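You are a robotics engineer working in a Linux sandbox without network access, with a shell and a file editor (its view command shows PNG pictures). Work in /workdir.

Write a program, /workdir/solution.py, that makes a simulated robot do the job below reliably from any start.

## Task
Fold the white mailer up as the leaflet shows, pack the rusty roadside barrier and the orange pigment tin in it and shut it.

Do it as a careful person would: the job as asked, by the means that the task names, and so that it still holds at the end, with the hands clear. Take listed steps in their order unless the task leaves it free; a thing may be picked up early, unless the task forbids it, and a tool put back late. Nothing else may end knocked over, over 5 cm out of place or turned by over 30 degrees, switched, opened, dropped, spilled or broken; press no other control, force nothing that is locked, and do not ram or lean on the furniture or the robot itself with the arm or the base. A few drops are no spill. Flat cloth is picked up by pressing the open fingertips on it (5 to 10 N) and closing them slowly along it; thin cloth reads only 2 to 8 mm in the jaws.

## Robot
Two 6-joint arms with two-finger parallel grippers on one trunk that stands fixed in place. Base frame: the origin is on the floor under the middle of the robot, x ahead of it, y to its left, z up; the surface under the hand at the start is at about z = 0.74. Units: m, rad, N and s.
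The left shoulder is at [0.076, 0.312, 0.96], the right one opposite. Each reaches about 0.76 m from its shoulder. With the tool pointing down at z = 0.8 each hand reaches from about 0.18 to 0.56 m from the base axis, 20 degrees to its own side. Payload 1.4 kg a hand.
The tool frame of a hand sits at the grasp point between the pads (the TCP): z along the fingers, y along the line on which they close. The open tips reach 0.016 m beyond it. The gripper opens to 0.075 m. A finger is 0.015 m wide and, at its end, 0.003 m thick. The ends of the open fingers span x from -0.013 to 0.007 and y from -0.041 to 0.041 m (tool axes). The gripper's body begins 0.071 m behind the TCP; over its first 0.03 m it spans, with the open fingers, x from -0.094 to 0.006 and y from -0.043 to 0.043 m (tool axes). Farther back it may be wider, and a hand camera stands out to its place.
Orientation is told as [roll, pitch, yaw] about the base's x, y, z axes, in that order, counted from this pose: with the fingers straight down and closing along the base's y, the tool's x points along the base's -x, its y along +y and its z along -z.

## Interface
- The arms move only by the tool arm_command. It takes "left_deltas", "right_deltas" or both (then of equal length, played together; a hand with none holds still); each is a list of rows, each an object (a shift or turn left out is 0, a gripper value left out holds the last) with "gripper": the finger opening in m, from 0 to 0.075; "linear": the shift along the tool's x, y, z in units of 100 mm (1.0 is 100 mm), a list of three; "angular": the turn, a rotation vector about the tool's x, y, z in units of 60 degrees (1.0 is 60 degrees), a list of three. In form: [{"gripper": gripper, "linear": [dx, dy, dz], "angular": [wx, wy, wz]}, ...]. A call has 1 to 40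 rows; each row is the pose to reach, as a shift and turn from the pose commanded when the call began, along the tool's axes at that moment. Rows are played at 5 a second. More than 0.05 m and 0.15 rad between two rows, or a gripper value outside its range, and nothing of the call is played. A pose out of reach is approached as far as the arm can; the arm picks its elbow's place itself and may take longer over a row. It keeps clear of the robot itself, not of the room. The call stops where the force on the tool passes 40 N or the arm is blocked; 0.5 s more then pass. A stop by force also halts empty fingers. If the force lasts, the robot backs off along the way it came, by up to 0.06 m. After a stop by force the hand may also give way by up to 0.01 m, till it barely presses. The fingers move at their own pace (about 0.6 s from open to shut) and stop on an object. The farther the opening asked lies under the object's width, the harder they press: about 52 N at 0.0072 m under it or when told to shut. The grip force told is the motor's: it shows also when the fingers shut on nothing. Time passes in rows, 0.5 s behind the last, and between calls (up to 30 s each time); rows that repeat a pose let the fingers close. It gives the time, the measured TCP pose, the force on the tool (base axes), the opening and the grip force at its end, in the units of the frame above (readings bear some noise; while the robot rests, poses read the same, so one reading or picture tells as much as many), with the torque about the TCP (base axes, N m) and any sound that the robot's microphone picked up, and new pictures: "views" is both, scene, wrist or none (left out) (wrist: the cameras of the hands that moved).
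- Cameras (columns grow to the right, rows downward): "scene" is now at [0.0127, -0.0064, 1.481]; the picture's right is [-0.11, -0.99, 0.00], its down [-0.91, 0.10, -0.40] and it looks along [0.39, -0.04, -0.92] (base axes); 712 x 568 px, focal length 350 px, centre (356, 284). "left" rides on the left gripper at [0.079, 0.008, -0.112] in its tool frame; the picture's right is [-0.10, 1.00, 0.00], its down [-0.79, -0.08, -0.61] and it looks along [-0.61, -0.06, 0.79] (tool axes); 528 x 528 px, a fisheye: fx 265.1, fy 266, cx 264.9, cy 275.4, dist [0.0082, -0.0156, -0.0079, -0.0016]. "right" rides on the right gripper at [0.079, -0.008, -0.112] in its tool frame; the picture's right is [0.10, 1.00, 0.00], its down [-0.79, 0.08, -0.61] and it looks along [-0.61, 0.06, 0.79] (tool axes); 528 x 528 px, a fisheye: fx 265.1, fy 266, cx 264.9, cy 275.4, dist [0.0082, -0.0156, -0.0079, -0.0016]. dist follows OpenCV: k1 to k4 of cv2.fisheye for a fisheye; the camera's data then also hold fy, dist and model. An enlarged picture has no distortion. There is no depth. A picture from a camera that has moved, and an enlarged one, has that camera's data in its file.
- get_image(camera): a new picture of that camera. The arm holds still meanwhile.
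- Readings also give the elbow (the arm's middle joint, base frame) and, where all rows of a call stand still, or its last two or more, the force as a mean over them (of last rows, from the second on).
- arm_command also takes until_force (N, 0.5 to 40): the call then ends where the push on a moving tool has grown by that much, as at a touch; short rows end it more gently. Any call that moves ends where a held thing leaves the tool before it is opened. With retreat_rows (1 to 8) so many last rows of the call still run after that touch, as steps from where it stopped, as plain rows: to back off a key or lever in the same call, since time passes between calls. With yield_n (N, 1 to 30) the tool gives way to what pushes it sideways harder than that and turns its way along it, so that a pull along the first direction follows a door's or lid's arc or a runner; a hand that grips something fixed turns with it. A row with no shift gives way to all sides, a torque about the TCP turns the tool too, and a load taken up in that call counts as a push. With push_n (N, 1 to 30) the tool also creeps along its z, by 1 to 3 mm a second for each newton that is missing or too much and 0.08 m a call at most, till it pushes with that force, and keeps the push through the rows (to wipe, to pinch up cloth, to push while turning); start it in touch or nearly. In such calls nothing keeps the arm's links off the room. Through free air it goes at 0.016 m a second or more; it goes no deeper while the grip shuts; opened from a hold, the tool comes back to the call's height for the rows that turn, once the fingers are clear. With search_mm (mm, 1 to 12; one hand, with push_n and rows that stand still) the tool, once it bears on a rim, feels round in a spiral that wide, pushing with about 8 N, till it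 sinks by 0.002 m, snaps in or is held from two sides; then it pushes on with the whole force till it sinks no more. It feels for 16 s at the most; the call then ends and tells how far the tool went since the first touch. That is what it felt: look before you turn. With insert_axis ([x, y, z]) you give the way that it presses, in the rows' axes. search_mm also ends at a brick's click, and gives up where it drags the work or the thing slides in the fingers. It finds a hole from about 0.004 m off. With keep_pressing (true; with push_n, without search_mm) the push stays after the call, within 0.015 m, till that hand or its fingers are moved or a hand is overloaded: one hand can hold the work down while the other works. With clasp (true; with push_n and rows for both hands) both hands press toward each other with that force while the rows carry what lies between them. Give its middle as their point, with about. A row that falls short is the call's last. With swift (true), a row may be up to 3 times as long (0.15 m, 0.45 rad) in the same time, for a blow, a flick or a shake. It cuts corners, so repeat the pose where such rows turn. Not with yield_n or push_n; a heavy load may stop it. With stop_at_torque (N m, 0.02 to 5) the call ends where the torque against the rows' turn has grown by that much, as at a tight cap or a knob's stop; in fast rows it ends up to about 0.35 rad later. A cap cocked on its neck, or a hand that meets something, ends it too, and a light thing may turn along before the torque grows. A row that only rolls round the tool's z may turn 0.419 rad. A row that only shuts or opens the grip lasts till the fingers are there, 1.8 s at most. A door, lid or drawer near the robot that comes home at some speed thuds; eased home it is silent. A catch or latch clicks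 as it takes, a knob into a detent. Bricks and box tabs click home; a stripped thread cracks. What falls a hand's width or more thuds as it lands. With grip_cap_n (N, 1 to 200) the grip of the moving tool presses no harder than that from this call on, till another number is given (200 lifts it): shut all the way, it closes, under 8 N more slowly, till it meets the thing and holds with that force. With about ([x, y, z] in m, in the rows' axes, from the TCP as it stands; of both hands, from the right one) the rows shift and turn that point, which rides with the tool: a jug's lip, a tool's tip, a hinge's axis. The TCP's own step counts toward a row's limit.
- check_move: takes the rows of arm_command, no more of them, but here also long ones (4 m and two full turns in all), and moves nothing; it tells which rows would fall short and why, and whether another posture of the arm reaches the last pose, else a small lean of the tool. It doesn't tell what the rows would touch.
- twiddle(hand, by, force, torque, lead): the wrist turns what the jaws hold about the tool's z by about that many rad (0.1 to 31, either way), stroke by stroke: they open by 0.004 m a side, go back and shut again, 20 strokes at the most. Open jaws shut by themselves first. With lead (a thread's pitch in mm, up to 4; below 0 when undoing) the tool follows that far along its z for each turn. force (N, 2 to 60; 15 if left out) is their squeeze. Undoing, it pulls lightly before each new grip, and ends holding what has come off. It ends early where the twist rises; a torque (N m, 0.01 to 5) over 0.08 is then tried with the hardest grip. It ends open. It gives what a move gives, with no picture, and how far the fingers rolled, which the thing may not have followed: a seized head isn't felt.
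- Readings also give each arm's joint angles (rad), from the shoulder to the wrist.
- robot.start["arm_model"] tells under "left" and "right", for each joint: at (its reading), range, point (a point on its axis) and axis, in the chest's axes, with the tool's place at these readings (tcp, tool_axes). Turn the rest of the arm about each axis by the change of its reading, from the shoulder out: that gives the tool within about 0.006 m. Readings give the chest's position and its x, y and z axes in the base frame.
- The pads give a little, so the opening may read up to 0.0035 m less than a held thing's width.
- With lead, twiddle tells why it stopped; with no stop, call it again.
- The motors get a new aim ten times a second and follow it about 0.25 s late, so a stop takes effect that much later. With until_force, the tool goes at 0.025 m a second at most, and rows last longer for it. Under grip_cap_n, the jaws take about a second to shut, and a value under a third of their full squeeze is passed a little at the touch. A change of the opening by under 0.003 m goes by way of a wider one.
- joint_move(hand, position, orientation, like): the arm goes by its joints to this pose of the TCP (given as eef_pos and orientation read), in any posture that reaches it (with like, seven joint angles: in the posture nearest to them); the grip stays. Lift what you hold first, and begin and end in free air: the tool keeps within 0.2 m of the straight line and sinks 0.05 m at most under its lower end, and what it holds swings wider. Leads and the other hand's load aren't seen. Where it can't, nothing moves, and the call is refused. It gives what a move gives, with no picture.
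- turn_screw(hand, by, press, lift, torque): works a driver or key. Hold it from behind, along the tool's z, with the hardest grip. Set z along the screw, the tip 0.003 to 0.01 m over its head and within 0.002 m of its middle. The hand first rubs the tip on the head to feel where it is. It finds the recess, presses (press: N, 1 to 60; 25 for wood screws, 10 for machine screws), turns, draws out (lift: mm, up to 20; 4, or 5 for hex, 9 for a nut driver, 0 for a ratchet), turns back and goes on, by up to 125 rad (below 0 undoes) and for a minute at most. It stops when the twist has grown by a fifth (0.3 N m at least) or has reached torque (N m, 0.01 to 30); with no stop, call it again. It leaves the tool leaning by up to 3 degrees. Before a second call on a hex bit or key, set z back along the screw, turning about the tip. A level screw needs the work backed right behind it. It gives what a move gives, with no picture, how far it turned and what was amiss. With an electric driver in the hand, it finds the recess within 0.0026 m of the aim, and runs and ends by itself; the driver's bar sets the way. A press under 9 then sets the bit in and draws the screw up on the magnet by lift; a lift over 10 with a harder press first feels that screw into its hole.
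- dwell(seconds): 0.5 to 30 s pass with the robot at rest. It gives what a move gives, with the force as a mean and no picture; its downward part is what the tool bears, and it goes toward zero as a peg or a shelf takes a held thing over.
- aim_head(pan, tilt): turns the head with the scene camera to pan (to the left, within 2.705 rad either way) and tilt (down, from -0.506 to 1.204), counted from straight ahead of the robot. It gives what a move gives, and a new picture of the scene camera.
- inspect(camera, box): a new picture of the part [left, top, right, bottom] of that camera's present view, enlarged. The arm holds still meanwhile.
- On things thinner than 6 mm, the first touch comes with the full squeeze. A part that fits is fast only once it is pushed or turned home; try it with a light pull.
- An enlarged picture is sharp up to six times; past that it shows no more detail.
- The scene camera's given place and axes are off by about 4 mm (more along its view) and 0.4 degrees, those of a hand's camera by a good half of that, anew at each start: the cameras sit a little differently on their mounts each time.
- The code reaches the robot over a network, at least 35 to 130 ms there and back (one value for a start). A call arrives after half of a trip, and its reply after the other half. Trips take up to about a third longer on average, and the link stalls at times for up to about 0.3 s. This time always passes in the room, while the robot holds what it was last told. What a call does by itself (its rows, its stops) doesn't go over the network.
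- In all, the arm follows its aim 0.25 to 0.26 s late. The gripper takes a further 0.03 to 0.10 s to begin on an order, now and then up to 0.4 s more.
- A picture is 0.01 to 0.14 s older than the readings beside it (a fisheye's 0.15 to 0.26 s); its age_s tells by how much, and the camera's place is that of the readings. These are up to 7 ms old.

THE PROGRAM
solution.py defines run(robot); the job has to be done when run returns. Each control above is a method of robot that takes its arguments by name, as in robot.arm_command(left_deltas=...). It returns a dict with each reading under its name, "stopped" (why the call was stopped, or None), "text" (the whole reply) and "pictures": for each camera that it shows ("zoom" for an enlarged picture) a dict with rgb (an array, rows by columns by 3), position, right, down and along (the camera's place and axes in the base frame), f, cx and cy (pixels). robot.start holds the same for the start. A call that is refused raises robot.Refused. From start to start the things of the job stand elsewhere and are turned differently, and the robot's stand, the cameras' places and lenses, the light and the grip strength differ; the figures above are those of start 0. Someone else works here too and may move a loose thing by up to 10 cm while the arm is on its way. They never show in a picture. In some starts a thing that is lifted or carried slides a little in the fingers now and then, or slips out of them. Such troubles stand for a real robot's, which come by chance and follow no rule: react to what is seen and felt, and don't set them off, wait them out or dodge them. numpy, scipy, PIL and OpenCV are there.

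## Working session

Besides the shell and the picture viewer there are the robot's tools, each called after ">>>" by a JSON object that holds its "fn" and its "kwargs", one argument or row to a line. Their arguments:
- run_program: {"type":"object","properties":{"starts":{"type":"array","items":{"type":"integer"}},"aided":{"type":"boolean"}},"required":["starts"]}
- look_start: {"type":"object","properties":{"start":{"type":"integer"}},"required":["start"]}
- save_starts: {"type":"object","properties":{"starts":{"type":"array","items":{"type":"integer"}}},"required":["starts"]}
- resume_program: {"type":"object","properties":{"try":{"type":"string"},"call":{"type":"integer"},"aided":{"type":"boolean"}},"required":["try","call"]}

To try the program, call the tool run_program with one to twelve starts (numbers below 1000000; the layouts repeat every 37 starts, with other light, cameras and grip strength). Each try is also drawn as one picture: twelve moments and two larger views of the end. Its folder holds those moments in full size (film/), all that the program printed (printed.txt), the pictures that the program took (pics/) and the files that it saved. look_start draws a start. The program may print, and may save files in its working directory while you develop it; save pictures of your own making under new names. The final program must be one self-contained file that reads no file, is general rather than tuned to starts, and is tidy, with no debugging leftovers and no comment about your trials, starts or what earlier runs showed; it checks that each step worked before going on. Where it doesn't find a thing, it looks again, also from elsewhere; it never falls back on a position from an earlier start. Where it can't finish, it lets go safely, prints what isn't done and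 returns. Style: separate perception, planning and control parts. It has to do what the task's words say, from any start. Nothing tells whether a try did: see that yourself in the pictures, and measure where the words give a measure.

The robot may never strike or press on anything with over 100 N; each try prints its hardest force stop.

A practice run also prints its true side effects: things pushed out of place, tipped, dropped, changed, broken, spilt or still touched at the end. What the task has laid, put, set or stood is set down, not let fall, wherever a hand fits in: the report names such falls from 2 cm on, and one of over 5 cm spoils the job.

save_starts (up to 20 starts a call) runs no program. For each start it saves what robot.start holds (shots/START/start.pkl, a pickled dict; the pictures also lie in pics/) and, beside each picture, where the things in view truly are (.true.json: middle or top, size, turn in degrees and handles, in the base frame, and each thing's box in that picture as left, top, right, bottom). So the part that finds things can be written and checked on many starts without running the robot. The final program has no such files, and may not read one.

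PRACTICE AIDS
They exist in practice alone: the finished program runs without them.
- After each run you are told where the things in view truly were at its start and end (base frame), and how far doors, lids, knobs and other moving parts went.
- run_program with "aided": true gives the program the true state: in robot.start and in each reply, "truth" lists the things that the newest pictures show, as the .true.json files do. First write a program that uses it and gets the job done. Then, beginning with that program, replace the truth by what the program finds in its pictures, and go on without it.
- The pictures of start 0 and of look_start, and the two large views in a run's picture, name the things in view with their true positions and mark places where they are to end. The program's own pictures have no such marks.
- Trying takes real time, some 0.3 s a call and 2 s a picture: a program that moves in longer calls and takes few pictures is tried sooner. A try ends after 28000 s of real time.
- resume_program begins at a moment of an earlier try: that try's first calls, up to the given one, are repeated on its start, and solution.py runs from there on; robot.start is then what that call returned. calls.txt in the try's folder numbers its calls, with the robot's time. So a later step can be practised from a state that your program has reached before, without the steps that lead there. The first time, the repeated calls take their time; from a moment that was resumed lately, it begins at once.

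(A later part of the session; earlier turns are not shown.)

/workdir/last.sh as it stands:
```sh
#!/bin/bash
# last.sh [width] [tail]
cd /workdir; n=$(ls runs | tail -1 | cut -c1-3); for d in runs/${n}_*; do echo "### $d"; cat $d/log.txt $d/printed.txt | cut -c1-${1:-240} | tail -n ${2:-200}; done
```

```bash
cd /workdir; ./last.sh 200 | grep -v "plan R [0-9][0-9][0-9]"
```

```text
### runs/037_start2
>> front
  plan L 0.0 along=-35 pitch=0 flip=1
  [36] look 202/209 [-0.  -0.  -0.4] front=2 @429.3,176.1,-43.0 | @426,180,-42
  [41] shut L tip[-52, -94, 1] err[-3, -2, 0] w=69.7 F[-1, 1, 27] | @425,180,-42
   !! call 42 stopped: stopped in row 30 (left hand): the force on the tool passed its limit at 40 N (the readings are from after the stop); the commanded pose is now the measured one
  [42] tipped L tip[-48, -89, 26] err[0, 0, 0] w=60.2 F[1, 1, 0] | front=10 @427,181,-42
  [45] look 405/416 [ 0.1  0.6 -2.4] front=9 Rbe=2 @433.9,180.8,-43.5 | front=10 @431,185,-43
  plan L 0.0 along=-36 pitch=0 flip=0
  [48] look 216/221 [ 0.  -0.  -0.5] front=10 Lwing=-2 @433.1,181.3,-43.1 | front=10 @431,185,-43
  [53] shut L tip[-51, -93, 1] err[-2, -1, 0] w=71.3 F[-1, 2, 27] | front=10 @430,184,-43
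  [54] tipped L tip[-50, -82, 31] err[0, -4, 2] w=60.5 F[1, -3, 26] | front=59 @431,185,-43
  [57] look 408/414 [-0.4  0.7 -2. ] front=24 Rbe=2 @435.6,181.8,-43.6 | front=25 @432,186,-43
  plan L 0.0 along=-66 pitch=-0 flip=0
  [59] look 246/251 [ 0.  -0.  -0.4] front=24 Rbe=2 @435.5,182.9,-43.5 | front=25 @432,186,-43
  [65] shut L tip[-74, -91, 1] err[-3, -1, 0] w=67.8 F[1, 1, 26] | front=25 @430,184,-43
  [66] tipped L tip[-72, -70, 24] err[-1, 6, -4] w=40.2 F[-5, -2, 26] | front=101 @430,184,-43
  [69] look 437/450 [ 0.1  0.6 -1.8] front=48 Rbe=2 @432.9,180.2,-43.5 | front=49 @429,184,-43
== front call 69 t=166 real=216
>> slide
  plan L 120.2 along=43 out=23 pitch=-11 flip=1
  plan L 0.1 along=35 out=32 pitch=-9 flip=1
  [71] look 334/345 [ 0.   0.  -0.4] front=48 @432.1,180.9,-43.6 | front=49 @429,184,-43
  [74] gripped L tip[35, -72, 32] err[0, 5, 2] w=1.9 F[1, 0, -1] | front=59 @432,189,-43 z2 tilt1
  [75] led L tip[-84, -99, 27] err[1, 2, 0] w=1.9 F[0, 0, 3] | front=53 @376,219,-81
  [78] look 575/587 [-0.   0.6  0.4] front=48 @378.7,216.0,-82.2 | front=49 @376,219,-82
  plan L 118.0 along=50 out=35 pitch=-19 flip=0
  plan L 8.4 along=42 out=29 pitch=-12 flip=0
  [80] look 336/341 [-0.   0.   0.8] front=48 back=-2 @379.4,216.3,-81.9 | front=49 @376,219,-82
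  [83] gripped L tip[41, -72, 30] err[-1, 3, 2] w=1.9 F[0, 0, -1] | front=60 @380,221,-81 z2 tilt1
  [84] led L tip[36, -93, 26] err[-2, 3, 0] w=1.9 F[1, 1, -1] | front=54 @366,219,-85
  [87] look 572/579 [-0.   0.6  0.2] front=48 @369.0,215.6,-85.9 | front=49 @366,219,-85
== slide call 87 t=205 real=291
>> lbe
  plan L 0.0 along=5 pitch=0 flip=-1
  [89] look 216/217 [-0.   0.  -0.4] front=48 @370.4,215.5,-85.3 | front=49 @366,219,-85
  [93] shut L tip[-123, 87, 0] err[0, -2, -1] w=68.0 F[1, -2, 26] | front=48 @366,222,-85
  [94] tipped L tip[-112, 90, 28] err[-4, 0, 0] w=53.2 F[-4, -4, 26] | front=48 Lbe=50 @366,218,-85
  [97] look 655/663 [ 0.  -0.1 -1.3] front=48 Lbe=20 @369.2,215.5,-86.0 | front=48 Lbe=20 @366,217,-85
  plan L 0.0 along=5 pitch=0 flip=-0
  [99] look 250/253 [ 0.  -0.  -0.2] front=48 Lbe=20 @369.5,214.1,-86.3 | front=48 Lbe=20 @366,217,-85
  [103] shut L tip[-121, 86, 1] err[0, -4, -1] w=65.3 F[0, 1, 27] | front=48 Lbe=20 @366,221,-85
  [104] tipped L tip[-112, 90, 27] err[-5, 1, -1] w=48.3 F[-3, -4, 25] | front=48 Lbe=76 @366,219,-85
  [107] look 670/674 [ 0.2 -0.1 -1.3] front=48 Lbe=34 @368.4,215.6,-86.0 | front=48 Lbe=35 @366,217,-85
  plan L 0.6 along=3 out=32 pitch=-10 flip=-0
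  [109] look 292/295 [-0.  -0.   0.2] front=48 Lbe=36 Lwing=2 @370.0,217.0,-86.0 | front=48 Lbe=35 @366,217,-85
  [112] gripped L tip[-112, 96, 34] err[-2, 4, 5] w=2.2 F[-3, 2, 1] | front=48 Lbe=59 @371,216,-84
  [113] led L tip[-93, 95, 39] err[-1, 3, 6] w=2.2 F[0, -1, 2] | front=48 Lbe=96 @367,221,-85
  [116] look 617/625 [-0.1  0.1 -0.4] front=48 Lbe=75 Lwing=2 @370.7,218.2,-86.0 | front=48 Lbe=76 @367,220,-85
== lbe call 116 t=275 real=404
>> rbe
  plan L 0.0 along=5 pitch=-2 flip=0
  [118] look 198/205 [ 0.   0.  -0.4] front=48 Lbe=75 @370.7,217.3,-85.9 | front=48 Lbe=76 @367,220,-85
  [122] shut L tip[120, 86, 1] err[-2, -4, -1] w=69.1 F[-1, 3, 26] | front=48 Lbe=76 @367,217,-85
  [123] tipped L tip[112, 91, 27] err[4, 1, -2] w=56.2 F[3, 3, 22] | front=48 Lbe=76 Rbe=54 @367,217,-85
  [126] look 432/449 [-0.3  0.1 -0.8] front=48 flap=-2 Lbe=76 Rbe=24 @371.0,215.7,-86.1 | front=48 Lbe=76 Rbe=23 @367,218,-85
  plan L 0.0 along=5 pitch=-2 flip=1
  [128] look 269/275 [-0.   0.  -0.5] front=48 Lbe=76 Rbe=25 @371.6,216.7,-85.8 | front=48 Lbe=76 Rbe=23 @367,218,-85
  [132] shut L tip[119, 87, 1] err[-1, -4, -1] w=66.2 F[-1, -2, 26] | front=48 Lbe=76 Rbe=23 @368,214,-85
  [133] tipped L tip[98, 90, 20] err[-5, -1, -8] w=38.9 F[0, 0, 25] | front=48 Lbe=76 Rbe=102 @368,214,-85
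  [136] look 438/455 [ 0.2  0.2 -2.1] front=48 Lbe=76 Lwing=2 Rbe=49 @370.2,212.1,-86.0 | front=48 Lbe=76 Rbe=50 @368,214,-85
  plan L 2.1 along=13 out=31 pitch=-25 flip=1
  [138] look 283/289 [-0.   0.  -0.8] front=48 Lbe=75 Rbe=50 Rwing=2 @370.8,211.1,-86.0 | front=48 Lbe=76 Rbe=50 @368,214,-85
  [141] gripped L tip[107, 85, 29] err[-3, 3, 1] w=1.9 F[2, 2, -1] | front=48 Lbe=76 Rbe=59 @368,215,-85 z2 tilt1
  [142] led L tip[90, 83, 32] err[-2, 1, 0] w=2.2 F[-3, -5, 0] | front=48 Lbe=76 Rbe=94 @367,217,-85 z2 tilt1
  [145] look 521/536 [ 0.   0.1 -0.8] front=48 Lbe=75 Rbe=75 @369.5,214.9,-85.7 | front=48 Lbe=76 Rbe=76 @367,217,-85
== rbe call 145 t=347 real=530
>> back
  plan L 200.6 along=-7 out=32 pitch=29 flip=-0
  plan L 249.4 along=-9 out=38 pitch=25 flip=0
  plan L 134.1 along=-8 out=19 pitch=13 flip=-0
  plan L 163.1 along=-2 out=21 pitch=5 flip=1
  plan L 6.9 along=15 out=37 pitch=10 flip=-0
  plan L 115.7 along=-4 out=38 pitch=-2 flip=1
raise to 66
  [147] look 280/310 [ 0.  -0.   0.3] front=48 Lbe=74 Rbe=77 @369.6,214.8,-85.7 | front=48 Lbe=76 Rbe=76 @367,217,-85
  [150] gripped L tip[-95, 81, 38] err[1, 1, 0] w=1.9 F[-1, -1, 0] | front=48 Lbe=87 Rbe=76 @368,215,-84
  [151] led L tip[-96, 57, 42] err[0, 3, 0] w=1.9 F[1, -4, 0] | front=47 back=38 Lbe=87 Rbe=76 @372,215,-84
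  [154] look 410/632 [-0.1 -0.4  0.4] front=48 Lfe=-2 Lbe=86 Lwall=2 Lwing=2 Rbe=75 @375.5,212.7,-84.1 | front=47 back=24 Lbe=76 Rbe=76 @377,215,-84 z26 tilt24
  plan L 196.9 along=-12 out=27 pitch=27 flip=-0
  plan L 263.4 along=-8 out=38 pitch=25 flip=0
  plan L 134.6 along=-6 out=24 pitch=12 flip=-1
  plan L 166.2 along=-11 out=29 pitch=0 flip=1
  plan L 8.5 along=16 out=36 pitch=11 flip=-1
  plan L 118.7 along=-2 out=35 pitch=-1 flip=0
raise to 66
  [156] look 160/267 [ 0.   0.  -0.8] front=48 Lfe=-2 Lbe=86 Lwall=8 Ltop=3 Linner=3 Lwing=2 Rbe=77 Rwall=3 Rinner=2 @375.5,212.7,-84.0 | front=47 back=24 Lbe=76 Rbe=76 @377,215,-84 z26 tilt24
  [159] gripped L tip[-96, 80, 36] err[0, 1, -1] w=1.9 F[0, 0, 1] | front=47 back=24 Lbe=87 Rbe=76 @379,215,-83 z26 tilt24
  [160] led L tip[-96, 57, 39] err[0, 3, -1] w=1.9 F[0, -3, 0] | front=47 back=38 Lbe=87 Rbe=76 @377,213,-82
  [163] look 397/635 [ 0.  -0.5  0.5] front=49 Lfe=-2 Lbe=88 Lwall=2 Lwing=2 Rbe=75 @381.3,210.9,-82.4 | front=47 back=25 Lbe=76 Rbe=76 @384,214,-82 z27 tilt25
  plan L 196.6 along=-8 out=34 pitch=27 flip=-0
  plan L 310.9 along=-10 out=29 pitch=27 flip=1
  plan L 155.8 along=-12 out=34 pitch=13 flip=-1
  plan L 180.3 along=-12 out=29 pitch=-1 flip=0
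  plan L 8.6 along=13 out=36 pitch=9 flip=-0
  plan L 122.5 along=-0 out=35 pitch=-1 flip=1
raise to 66
  [165] look 163/267 [0.  0.  0.2] front=49 Lfe=-2 Lbe=88 Lwall=3 Lwing=2 Rbe=76 Rwall=2 @381.5,211.2,-82.4 | front=47 back=25 Lbe=76 Rbe=76 @384,214,-82 z27 tilt25
  [168] gripped L tip[-96, 82, 37] err[0, 1, 0] w=1.9 F[-1, -3, 1] | front=47 back=25 Lbe=88 Rbe=76 @385,213,-81 z27 tilt25
  [169] led L tip[-95, 59, 42] err[1, 3, 0] w=1.9 F[1, -3, 0] | front=47 back=38 Lbe=87 Rbe=76 @384,211,-80
  [172] look 412/640 [ 0.1 -0.4  0.6] front=47 Lfe=-3 Lbe=88 Lwall=2 Lwing=2 Rbe=75 Rtop=2 @387.6,208.6,-80.9 | front=47 back=26 Lbe=76 Rbe=76 @391,212,-80 z28 tilt26
== back call 172 t=426 real=682
>> centre
Traceback (most recent call last):
  File "solution.py", line 1723, in stages
    print('>>',n); f(J); checkpoint(J,n)
                   ~^^^
  File "solution.py", line 1752, in centre
    def centre(J): J.slide_to((0.38,0.08,-90))
                   ~~~~~~~~~~^^^^^^^^^^^^^^^^^
  File "solution.py", line 1639, in slide_to
    raise Stuck("the mailer can't be slid to where the hands reach it")
sol.Stuck: the mailer can't be slid to where the hands reach it
```

```bash
cd /workdir; wc -l dev/*.py
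```

```text
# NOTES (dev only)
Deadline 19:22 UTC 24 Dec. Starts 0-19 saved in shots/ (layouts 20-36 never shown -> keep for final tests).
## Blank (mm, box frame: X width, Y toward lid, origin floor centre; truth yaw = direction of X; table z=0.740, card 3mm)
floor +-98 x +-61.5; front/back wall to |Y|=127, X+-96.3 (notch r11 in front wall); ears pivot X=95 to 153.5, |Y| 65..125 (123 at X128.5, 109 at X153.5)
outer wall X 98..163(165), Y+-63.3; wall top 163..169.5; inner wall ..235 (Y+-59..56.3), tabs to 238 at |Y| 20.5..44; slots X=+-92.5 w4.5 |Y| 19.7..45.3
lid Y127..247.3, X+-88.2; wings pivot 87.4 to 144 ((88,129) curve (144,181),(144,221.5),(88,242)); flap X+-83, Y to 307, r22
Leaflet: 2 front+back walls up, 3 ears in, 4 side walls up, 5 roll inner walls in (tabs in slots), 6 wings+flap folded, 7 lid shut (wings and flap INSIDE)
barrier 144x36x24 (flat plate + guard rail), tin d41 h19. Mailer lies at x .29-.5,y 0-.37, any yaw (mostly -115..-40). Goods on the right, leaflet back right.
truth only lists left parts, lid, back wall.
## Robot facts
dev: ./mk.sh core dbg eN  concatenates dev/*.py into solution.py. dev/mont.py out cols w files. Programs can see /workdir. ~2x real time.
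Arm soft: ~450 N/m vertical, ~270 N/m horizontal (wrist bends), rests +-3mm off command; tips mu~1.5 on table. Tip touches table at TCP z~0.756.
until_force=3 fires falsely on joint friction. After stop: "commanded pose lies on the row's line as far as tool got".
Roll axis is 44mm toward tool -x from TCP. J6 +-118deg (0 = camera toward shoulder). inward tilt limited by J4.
Finger (tool mm): straight edge x=+7; tip x -5..7 at z=+16; 45deg slope to x=-55 at z=-40, curving to x=-95 at z=-55; base z=-68. thickness 3 at tip, 8 at 28mm, 17 at 55, 26 at 75 (outer side). body y+-45, z -71..-100; motor cyl r30 at x=-44; camera cube 25mm at (85,0,-125) on stalk. True tip was ~10mm off reading.
   129 dev/core.py
   125 dev/ctrl.py
    97 dev/dbg.py
    12 dev/e10.py
    15 dev/e11.py
    20 dev/e12.py
    11 dev/e13.py
    32 dev/e14.py
    19 dev/e15.py
    20 dev/e16.py
    14 dev/e17.py
    14 dev/e18.py
    18 dev/e19.py
    18 dev/e20.py
   141 dev/eyes.py
    24 dev/fake.py
    26 dev/job.py
    30 dev/lib.py
   152 dev/model.py
    12 dev/mont.py
   106 dev/moves.py
   239 dev/plan.py
    96 dev/skills.py
   175 dev/strokes.py
   121 dev/survey.py
    18 dev/t10.py
    28 dev/t11.py
     8 dev/t12.py
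    15 dev/t13.py
    13 dev/t14.py
    22 dev/t15.py
    22 dev/t16.py
    10 dev/t17.py
    27 dev/t18.py
     9 dev/t19.py
    28 dev/t20.py
    30 dev/t21.py
    42 dev/t22.py
    22 dev/t23.py
     8 dev/t9.py
    15 dev/top.py
     8 dev/undef.py
    20 dev/util.py
   218 dev/vision.py
    19 dev/why.py
   111 dev/work.py
  2359 total
```

```bash
cd /workdir; cat dev/core.py dev/model.py dev/vision.py
```

```text
import numpy as np
import cv2
from scipy.optimize import least_squares
from scipy.spatial.transform import Rotation

DOWN = np.diag([-1.0, 1.0, -1.0])
UP = np.array([0.0, 0.0, 1.0])
HANDS = ("left", "right")
MM = 0.001
TABLE = 0.74
OPEN = 75.0


def unit(v):
    v = np.asarray(v, float)
    return v / np.linalg.norm(v, axis=-1, keepdims=True)


def column(v):
    return np.asarray(v, float)[..., None]


def vector(*parts):
    return np.stack(np.broadcast_arrays(*parts), -1).astype(float)


def sind(degrees):
    return np.sin(np.radians(degrees))


def cosd(degrees):
    return np.cos(np.radians(degrees))


def turned(R, v):
    return np.einsum("...ij,...j->...i", R, v)


def rot(axis, angle):
    return cv2.Rodrigues(unit(axis) * float(angle))[0]


def rotvec(R):
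    return Rotation.from_matrix(R).as_rotvec()


def from_rpy(rpy):
    return Rotation.from_euler("xyz", rpy).as_matrix() @ DOWN


def to_rpy(R):
    return Rotation.from_matrix(R @ DOWN).as_euler("xyz")


def tool_frame(z, y):
    z = unit(z)
    y = unit(y - z * np.sum(y * z, -1, keepdims=True))
    return np.stack(np.broadcast_arrays(np.cross(y, z), y, z), -1)


class Kinematics:
    """One arm in closed form. Its angles are swing, shoulder, elbow, wrist pitch, wrist yaw and roll."""

    UPPER, FORE, FORE_BEND, WRIST = 0.264, np.hypot(0.245, 0.06), np.arctan2(0.06, 0.245), 0.074
    SHOULDER = np.array([0.02, 0.96])
    TCP = np.array([0.044, 0.0, 0.1663])
    LOW = np.radians([-145, -88, 2, -88, -88, -118])
    HIGH = np.radians([145, 118, 175, 88, 88, 118])
    STIFFNESS = np.array([80.0, 80.0, 80.0, 10.0, 10.0, 10.0])
    FLEX = np.array([0.0, 0.0, 0.0, 0.012, 0.012, 0.012])
    FRICTION = np.radians([0.08, 0.42, 0.33, 0.18, 0.2, 0.22])

    def __init__(self, hand):
        self.side = 1 if hand == "left" else -1
        self.base = np.array([0.06, 0.3 * self.side, 0.0])

    def from_reading(self, angles):
        swing, shoulder, _, elbow, pitch, yaw, roll = angles
        return np.array([-self.side * swing, shoulder, elbow, pitch, self.side * (yaw - np.pi / 2), -self.side * roll])

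    def forward(self, q):
        """The TCP, the tool's axes, and a point and the axis of each joint."""
        q = np.asarray(q, float)[..., None]
        swing, shoulder, elbow, pitch, yaw, roll = (q[..., i, :] for i in range(6))
        ahead = np.concatenate([np.cos(swing), np.sin(swing), 0 * swing], -1)
        across = np.cross(UP, ahead)

        def dipped(angle):
            return ahead * np.cos(angle) - UP * np.sin(angle)
        fore = shoulder + elbow - np.pi / 2
        link, back = dipped(fore + pitch), dipped(fore + pitch - np.pi / 2)
        points = [self.base + 0 * ahead, self.base + ahead * self.SHOULDER[0] + UP * self.SHOULDER[1]]
        points.append(points[-1] + self.UPPER * dipped(shoulder - np.pi / 2))
        points.append(points[-1] + self.FORE * dipped(fore - self.FORE_BEND))
        points += [points[-1] + self.WRIST * link] * 2
        z = link * np.cos(yaw) + across * np.sin(yaw)
        x = -back * np.cos(roll) - np.cross(z, back) * np.sin(roll)
        R = np.stack([x, np.cross(z, x), z], -1)
        axes = [UP + 0 * ahead, across, across, across, back, z]
        return points[-1] + R @ self.TCP, R, np.stack(points, -2), np.stack(axes, -2)

    def inverse(self, p, R):
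        """The angles for a pose, and how far (rad) they keep from the limits; below 0 it is out of reach."""
        wrist = p - R @ self.TCP - self.base
        swing = np.arctan2(wrist[..., 1], wrist[..., 0])
        ahead = np.stack([np.cos(swing), np.sin(swing), 0 * swing], -1)
        z = R[..., 2]
        yaw = np.arcsin(np.clip(np.sum(z * np.cross(UP, ahead), -1), -1, 1))
        dip = (np.arctan2(-z[..., 2], np.sum(z * ahead, -1)) + np.pi / 2) % (2 * np.pi) - np.pi / 2
        back = ahead * np.sin(dip)[..., None] + UP * np.cos(dip)[..., None]
        roll = np.arctan2(-np.sum(np.cross(z, back) * R[..., 0], -1), -np.sum(back * R[..., 0], -1))
        out = np.hypot(wrist[..., 0], wrist[..., 1]) - self.WRIST * np.cos(dip) - self.SHOULDER[0]
        rise = wrist[..., 2] + self.WRIST * np.sin(dip) - self.SHOULDER[1]
        span = np.hypot(out, rise)
        bend = np.arccos(np.clip((span ** 2 - self.UPPER ** 2 - self.FORE ** 2) / (2 * self.UPPER * self.FORE), -1, 1))
        shoulder = np.arctan2(out, rise) - np.arctan2(self.FORE * np.sin(bend), self.UPPER + self.FORE * np.cos(bend))
        elbow = bend + self.FORE_BEND
        q = np.stack([swing, shoulder, elbow, dip - (shoulder + elbow - np.pi / 2), yaw, roll], -1)
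        margin = np.minimum(q - self.LOW, self.HIGH - q).min(-1)
        return q, np.minimum(margin, (self.UPPER + self.FORE - 0.004 - span) * 6)


    def torques(self, q, point, force):
        """What a force at a point of the tool (tool axes, from the TCP) does to each joint."""
        p, R, points, axes = self.forward(q)
        return np.cross(axes, (p + turned(R, point))[..., None, :] - points) @ force

    def sag(self, q):
        return self.FLEX * self.torques(q, np.array([-0.044, 0.0, -0.096]), -8.8 * UP)

CARD = 0.003


def arc(centre, radius, start, end, count=6):
    a = np.radians(np.linspace(start, end, count))
    return list(zip(centre[0] + radius * np.cos(a), centre[1] + radius * np.sin(a)))


def mirrored(half):
    """The whole of a line that is given on its +X side."""
    return half + [(-x, y) for x, y in half[::-1]]


class Panel:
    """A stiff piece of the blank: its crease and its cut edges, in millimetres on the flat blank."""

    def __init__(self, name, parent, pivot, outward, cuts, outline=None):
        self.name, self.parent = name, parent
        self.pivot = np.r_[pivot, 0.0] / 1000
        self.outward = np.r_[outward, 0.0]
        self.axis = np.cross(self.outward, UP)
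        self.along = np.abs(self.axis) * (-1 if outward[0] and pivot[1] > 0 else 1)
        self.outline = np.array(outline or cuts[0], float) / 1000
        self.cuts = [np.array(c, float) / 1000 for c in cuts]
        self.corner = self.outline.min(0)
        size = np.ceil((self.outline.max(0) - self.corner) * 2000).astype(int) + 1
        self.mask = np.zeros(size[::-1], np.uint8)
        cv2.fillPoly(self.mask, [np.round((self.outline - self.corner) * 2000).astype(np.int32)], 1)

    def holds(self, xy):
        i = np.round((xy - self.corner) * 2000).astype(int)
        inside = ((i >= 0) & (i < self.mask.shape[::-1])).all(-1)
        inside[inside] = self.mask[i[inside][:, 1], i[inside][:, 0]] > 0
        return inside


def blank_panels():
    """X runs along the front wall, Y toward the lid, from the middle of the floor."""
    front_edge = mirrored([(94.8, -126.9)] + arc((0, -126.9), 10.8, 0, 75, 4))
    panels = [
        Panel("floor", None, (0, 0), (1, 0), [], mirrored([(98.3, -61.5), (98.3, 61.5)])),
        Panel("front", "floor", (0, -61.5), (0, -1), [front_edge], front_edge + [(-94.8, -61.5), (94.8, -61.5)]),
        Panel("back", "floor", (0, 61.5), (0, 1), [], mirrored([(94.8, 61.5), (94.8, 126.5)])),
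        Panel("lid", "back", (0, 126.5), (0, 1), [], mirrored([(87.5, 126.5), (87.5, 246.5)])),
        Panel("flap", "lid", (0, 246.5), (0, 1), [mirrored([(83.1, 248.5)] + arc((61.1, 285), 22, 0, 90))]),
    ]
    for side, s in (("left", -1), ("right", 1)):
        def line(points, t=1):
            return [(s * x, t * y) for x, y in points]

        def both(points):
            return line(points) + line(points[::-1], -1)
        for end, t in (("front", -1), ("back", 1)):
            ear = line([(97, 65), (149.5, 65), (153.5, 69), (153.5, 109), (128.5, 122.8), (97, 124.8)], t)
            panels.append(Panel(f"{side} {end} ear", end, (s * 94.8, t * 94.5), (s, 0), [ear],
                                line([(94.8, 65)], t) + ear + line([(94.8, 125)], t)))
        inner = both([(170.1, 59), (234.7, 56.3)])
        rim = line([(171, 59), (234.7, 56.3), (234.7, 45)])
        wing = line([(89, 129.5), (104, 134.4), (120, 146.3), (133, 162), (144, 181), (144, 221.2), (89, 241)])
        panels += [
            Panel(side + " wall", "floor", (s * 98.3, 0), (s, 0),
                  [line([(99, 63.3), (163.3, 63.3)], t) for t in (1, -1)], both([(98.3, 63.3), (163.3, 63.3)])),
            Panel(side + " top", side + " wall", (s * 163.3, 0), (s, 0), [], both([(163.3, 59), (170.1, 59)])),
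            Panel(side + " inner", side + " top", (s * 170.1, 0), (s, 0),
                  [rim, both([(234.7, 19)]), [(x, -y) for x, y in rim]], inner),
            Panel(side + " wing", "lid", (s * 87.5, 185), (s, 0), [wing],
                  line([(87.5, 129)]) + wing + line([(87.5, 242)])),
        ]
    return panels


PANELS = blank_panels()
INDEX = {p.name: i for i, p in enumerate(PANELS)}


def ancestry():
    table = np.zeros((len(PANELS), len(PANELS)), bool)
    for i, p in enumerate(PANELS[1:], 1):
        table[i] = table[INDEX[p.parent]]
        table[i, i] = True
    return table


CARRIED_BY = ancestry()


class Mailer:
    """Where the floor lies and how far each crease is folded; frames take the flat blank to each panel's place."""

    def __init__(self, origin, R, angles=None):
        self.origin, self.R = np.array(origin, float), np.array(R, float)
        self.angles = np.zeros(len(PANELS)) if angles is None else np.array(angles, float)
        self.yaw = np.degrees(np.arctan2(self.R[1, 0], self.R[0, 0]))
        self.frames = [(self.R, self.origin + self.R[:, 2] * CARD / 2)]
        for p, angle in zip(PANELS[1:], self.angles[1:]):
            R, t = self.frames[INDEX[p.parent]]
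            fold = rot(p.axis, angle)
            self.frames.append((R @ fold, t + R @ (p.pivot - fold @ p.pivot)))

    def __getitem__(self, name):
        return float(np.degrees(self.angles[INDEX[name]]))

    def folded(self, changes):
        angles = self.angles.copy()
        for name, degrees in changes.items():
            angles[INDEX[name]] = np.radians(degrees)
        return Mailer(self.origin, self.R, angles)

    def laid(self, x, y, yaw):
        return Mailer([x, y, TABLE], rot(UP, np.radians(yaw)), self.angles)

    def toward(self, other, share):
        turn = cv2.Rodrigues(rotvec(other.R @ self.R.T) * share)[0]
        return Mailer(self.origin + share * (other.origin - self.origin), turn @ self.R,
                      self.angles + share * (other.angles - self.angles))

    def at(self, x, y, z=0.0):
        """The point so many millimetres from the floor's middle, in the mailer's axes."""
        return self.origin + self.way(x, y, z) * MM

    def way(self, x, y, z=0.0):
        return vector(x, y, z) @ self.R.T

    def axes(self, name):
        """A panel's directions: along its crease (with X, or Y, or down once it stands), away from it, and inside."""
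        panel, R = PANELS[INDEX[name]], self.frames[INDEX[name]][0]
        return R @ panel.along, R @ panel.outward, R[:, 2]

    def on(self, name, along, out, inside=0.0):
        """The point so many millimetres from the middle of a panel's crease, in the panel's directions."""
        R, t = self.frames[INDEX[name]]
        return t + R @ PANELS[INDEX[name]].pivot + vector(along, out, inside) @ np.array(self.axes(name)) * MM


def sprung_back(folded):
    """The angle at which a crease comes to rest after it was folded so far."""
    return max(0.0, 0.6 * (folded - 16))


def crease_moment(name, rest, angle):
    """What it takes (N m) to hold a crease that rested at one angle at another."""
    panel = PANELS[INDEX[name]]
    length = np.ptp(panel.outline @ panel.axis[:2])
    return 0.012 * length * (angle - max(rest, sprung_back(angle)))


def rim_of(mailer):
    """Points round all the panels."""
    rims = [np.linspace(p.outline, np.roll(p.outline, 1, 0), 4 if len(p.outline) < 8 else 1, endpoint=False)
            for p in PANELS]
    return np.vstack([rim.reshape(-1, 2) @ R[:, :2].T + t for rim, (R, t) in zip(rims, mailer.frames)])


class View:
    """One picture with its camera."""

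    def __init__(self, picture):
        self.rgb = np.asarray(picture["rgb"])
        self.position = np.array(picture["position"], float)
        u, _, vt = np.linalg.svd(np.column_stack([picture[k] for k in ("right", "down", "along")]))
        self.R = u @ vt
        self.focal = np.array([picture["f"], picture.get("fy", picture["f"])])
        self.centre = np.array([picture["cx"], picture["cy"]])
        self.dist = picture["dist"] if picture.get("model") == "fisheye" else None
        self.bright = np.log(cv2.GaussianBlur(self.rgb[..., 2].astype(np.float32), (0, 0), 0.7) + 12)
        self.blocked = np.zeros(self.rgb.shape[:2], bool)
        self.spread = np.r_[[0.004] * 3, [0.007] * 3]
        self.hub = self.position.copy()

    def bend(self, angle):
        return angle * (1 + sum(k * angle ** (2 * i + 2) for i, k in enumerate(self.dist)))

    def project(self, points):
        c = (points - self.position) @ self.R
        if self.dist is None:
            return self.centre + self.focal * c[..., :2] / np.maximum(c[..., 2:], 1e-4)
        r = np.maximum(np.linalg.norm(c[..., :2], axis=-1, keepdims=True), 1e-9)
        return self.centre + self.focal * c[..., :2] / r * self.bend(np.minimum(np.arctan2(r, c[..., 2:]), 1.45))

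    def rays(self, pixels):
        d = (np.asarray(pixels, float) - self.centre) / self.focal
        if self.dist is not None:
            r = np.maximum(np.linalg.norm(d, axis=-1, keepdims=True), 1e-9)
            table = np.linspace(0, 1.3, 200)
            d = d / r * np.tan(np.interp(r, self.bend(table), table))
        return np.concatenate([d, np.ones_like(d[..., :1])], -1) @ self.R.T

    def on_plane(self, pixels, z):
        d = self.rays(pixels)
        return self.position + d * (z - self.position[2]) / d[..., 2:]

    def sample(self, image, pixels):
        pixels = pixels.astype(np.float32)
        return cv2.remap(image, pixels[..., 0], pixels[..., 1], cv2.INTER_LINEAR, borderMode=cv2.BORDER_REPLICATE)

    def sees(self, pixels):
        i = np.round(pixels).astype(int)
        ok = ((i >= 2) & (i < np.array(self.rgb.shape[1::-1]) - 2)).all(-1)
        ok[ok] = ~self.blocked[i[ok][:, 1], i[ok][:, 0]]
        return ok

    def nudge(self, step):
        turn = cv2.Rodrigues(step[3:])[0]
        self.position = self.hub + step[:3] + turn @ (self.position - self.hub)
        self.hub = self.hub + step[:3]
        self.R = turn @ self.R


def edge_samples(spacing=0.004):
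    """Points along all cut edges: their panel, place, direction and the way out of the card."""
    rows = []
    for i, p in enumerate(PANELS):
        for cut in p.cuts:
            for a, b in zip(cut[:-1], cut[1:]):
                length = np.linalg.norm(b - a)
                count = int(round(length / spacing))
                if length < 0.005:
                    continue
                along = (b - a) / length
                out = np.array([along[1], -along[0]])
                if p.holds(((a + b) / 2 + out * 0.0015)[None])[0]:
                    out = -out
                rows += [(i, *(a + (b - a) * (k + 0.5) / count), 0, *along, 0, *out, 0) for k in range(count)]
    rows = np.array(rows)
    return rows[:, 0].astype(int), rows[:, 1:4], rows[:, 4:7], rows[:, 7:10]


EDGES = edge_samples()


def card_along(frames, eye, points, skip):
    """Whether a panel lies in front of each point, and whether one lies behind it."""
    before, behind = np.zeros((2, len(points)), bool)
    distance = np.linalg.norm(points - eye, axis=1)
    for i, (p, (R, t)) in enumerate(zip(PANELS, frames)):
        e, d = (eye - t) @ R, (points - eye) @ R / distance[:, None]
        slope = np.where(np.abs(d[:, 2]) < 1e-6, 1e-6, d[:, 2])
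        for face in (-CARD / 2, CARD / 2):
            reach = (face - e[2]) / slope
            hit = (reach > 0) & (skip != i) & p.holds(e[:2] + d[:, :2] * np.clip(reach, 0, 3)[:, None])
            before |= hit & (reach < distance - 0.001)
            behind |= hit & (reach >= distance - 0.001)
    return before, behind


def outline_in(view, frames, counted=None):
    """The rims of the white faces that this view shows against something darker."""
    panel, place, along, out = EDGES if counted is None else (v[counted[EDGES[0]]] for v in EDGES)
    R, t = (np.array(v)[panel] for v in zip(*frames))
    place, along, out = (np.einsum("nij,nj->ni", R, v) for v in (place, along, out))
    place = place + t
    sight = view.position - place
    sight /= np.linalg.norm(sight, axis=1, keepdims=True)
    facing = np.sum(R[:, :, 2] * sight, 1)
    place = place + R[:, :, 2] * np.sign(facing)[:, None] * CARD / 2
    pixel = view.project(place)
    tangent = view.project(place + along * 0.001) - pixel
    normal = tangent[:, ::-1] * [1, -1] / np.maximum(np.linalg.norm(tangent, axis=1, keepdims=True), 1e-9)
    face_width = np.sum((view.project(place + out * 0.001) - pixel) * normal, 1)
    normal *= np.sign(face_width)[:, None]
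    cut_width = np.sum((view.project(place - R[:, :, 2] * np.sign(facing)[:, None] * CARD) - pixel) * normal, 1)
    before, behind = card_along(frames, view.position, place + out * 0.002, panel)
    hidden = card_along(frames, view.position, place - out * 0.002, panel)[0]
    ok = view.sees(pixel) & ~before & ~hidden & (~behind | (cut_width > 1.0)) & (np.abs(facing) > 0.1)
    ok &= (sight @ view.R[:, 2] < -0.3) & (np.linalg.norm(tangent, axis=1) > 0.15)
    return panel[ok], place[ok], pixel[ok], normal[ok]


def find_edges(view, pixel, normal, reach):
    """How far along each normal the picture steps from white to darker, and whether it does."""
    steps = np.arange(-reach - 2, reach + 2.1, 1.0)
    line = pixel[:, None] + normal[:, None] * steps[:, None]
    profile = view.sample(view.bright, line)
    drop = np.exp(profile[:, :-2]) - np.exp(profile[:, 2:])
    drop /= np.exp(profile).max(1, keepdims=True)
    drop[~view.sees(line[:, 1:-1] + 2 * normal[:, None]) | ~view.sees(line[:, 1:-1] - 2 * normal[:, None])] = 0
    peak = (drop[:, 1:-1] >= drop[:, :-2]) & (drop[:, 1:-1] >= drop[:, 2:])
    score = np.where(peak, np.minimum(drop[:, 1:-1], 0.22), 0) * np.exp(-0.5 * (steps[2:-2] / reach) ** 2)
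    best = score.argmax(1) + 1
    a, b, c = (drop[np.arange(len(best)), best + k] for k in (-1, 0, 1))
    offset = steps[best + 1] + np.clip(0.5 * (a - c) / np.minimum(a - 2 * b + c, -1e-6), -0.5, 0.5)
    return offset, b > 0.08


def agreement(mailer, views, counted):
    """By how many points the edges found where the counted panels should show outweigh those missed."""
    total = 0.0
    for view in views:
        panel, _, pixel, normal = outline_in(view, mailer.frames, counted)
        if len(panel):
            offset, found = find_edges(view, pixel, normal, 4)
            total += np.sum(found * np.exp(-0.5 * (offset / 2.5) ** 2) - 0.3)
    return total


def fit_mailer(mailer, views, pose_spread, angle_spread, counted=None, reaches=(30, 20, 12, 8, 5, 3, 3)):
    """Moves the mailer, its creases and the cameras, each within its spread, till the outlines agree.

    Gives the mailer, and for each panel how many points of its edges agree and how many should show.
    """
    count = 6 + len(PANELS)
    spread = np.concatenate([pose_spread, angle_spread] + [v.spread for v in views]) + 1e-7
    moved = np.zeros(len(spread))
    for reach in reaches:
        hinges = np.array([R @ p.pivot + t for p, (R, t) in zip(PANELS, mailer.frames)])
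        axes = np.array([R @ p.axis for p, (R, t) in zip(PANELS, mailer.frames)])
        rows, offsets, owners, expected = [], [], [], np.zeros(len(PANELS))
        for k, view in enumerate(views):
            panel, place, pixel, normal = outline_in(view, mailer.frames, counted)
            if not len(panel):
                continue
            expected += np.bincount(panel, minlength=len(PANELS))
            offset, found = find_edges(view, pixel, normal, reach)
            panel, place, pixel, normal, offset = (v[found] for v in (panel, place, pixel, normal, offset))
            pull = np.stack([np.sum((view.project(place + d * 1e-4) - pixel) * normal, 1) for d in np.eye(3)], 1) * 1e4
            J = np.zeros((len(panel), len(spread)))
            J[:, :6] = np.hstack([pull, np.cross(place - mailer.origin, pull)])
            J[:, 6:count] = np.sum(np.cross(axes, place[:, None] - hinges) * pull[:, None], 2) * CARRIED_BY[panel]
            J[:, count + 6 * k:count + 6 * k + 6] = -np.hstack([pull, np.cross(place - view.hub, pull)])
            rows.append(J * spread)
            offsets.append(offset)
            owners.append(panel)
        if not rows:
            return mailer, expected, expected
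        J, offset, panel = np.vstack(rows), np.concatenate(offsets), np.concatenate(owners)
        step = np.zeros(len(spread))
        noise = 1.0 + reach / 3
        for scale in reach * np.array([1.0, 0.5, 0.3, 0.2, 0.2]):
            weight = 1 / (1 + ((offset - J @ step) / scale) ** 2) / noise ** 2
            step = np.linalg.solve(J.T @ (J * weight[:, None]) + np.eye(len(spread)), J.T @ (weight * offset) - moved)
        moved += step
        miss = np.abs(offset - J @ step)
        step = step * spread
        mailer = Mailer(mailer.origin + step[:3], cv2.Rodrigues(step[3:6])[0] @ mailer.R, mailer.angles + step[6:count])
        for k, view in enumerate(views):
            view.nudge(step[count + 6 * k:count + 6 * k + 6])
    return mailer, np.bincount(panel[miss < 1.5], minlength=len(PANELS)), expected


def find_fingertip(view, guess):
    """The pixel of a dark fingertip's end before a bright ground."""
    fine = 6
    grid = np.stack(np.meshgrid(np.arange(-20, 20, 1 / fine), np.arange(-16, 24, 1 / fine)), -1)
    patch = view.sample(view.rgb[..., 0].astype(np.float32), guess + grid)
    level = (np.percentile(patch, 3) + np.median(patch[:10 * fine])) / 2
    labels = cv2.connectedComponents((patch < level).astype(np.uint8))[1]
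    if not labels[-1].any():
        return None
    rows, columns = np.nonzero(labels == np.bincount(labels[-1][labels[-1] > 0]).argmax())
    end = rows < rows.min() + 4 * fine
    if rows.min() == 0 or not 10 < end.sum() / fine ** 2 < 36:
        return None
    return guess + [columns[end].mean() / fine - 20, rows.min() / fine - 16]


def mount_error(view, p, R, opening):
    """How far a hand camera sits from its given place, in tool axes, by where it sees the fingertips."""
    tips = p + np.array([[0.0056, s * (opening / 2 + 0.00185), 0.016] for s in (-1, 1)]) @ R.T
    guess = view.project(tips)
    seen = [find_fingertip(view, g) for g in guess]
    if any(s is None for s in seen):
        return None
    shift = np.zeros(3)
    for _ in range(3):
        now = view.project(tips - R @ shift)
        J = np.stack([(view.project(tips - R @ (shift + d * 1e-4)) - now).ravel() for d in np.eye(3)], 1) * 1e4
        miss = (np.array(seen) - now).ravel()
        shift += np.linalg.lstsq(J, miss, rcond=None)[0]
    return shift - [0, 0, 0.0025] if np.abs(miss).max() < 1.2 and np.linalg.norm(shift) < 0.015 else None
```

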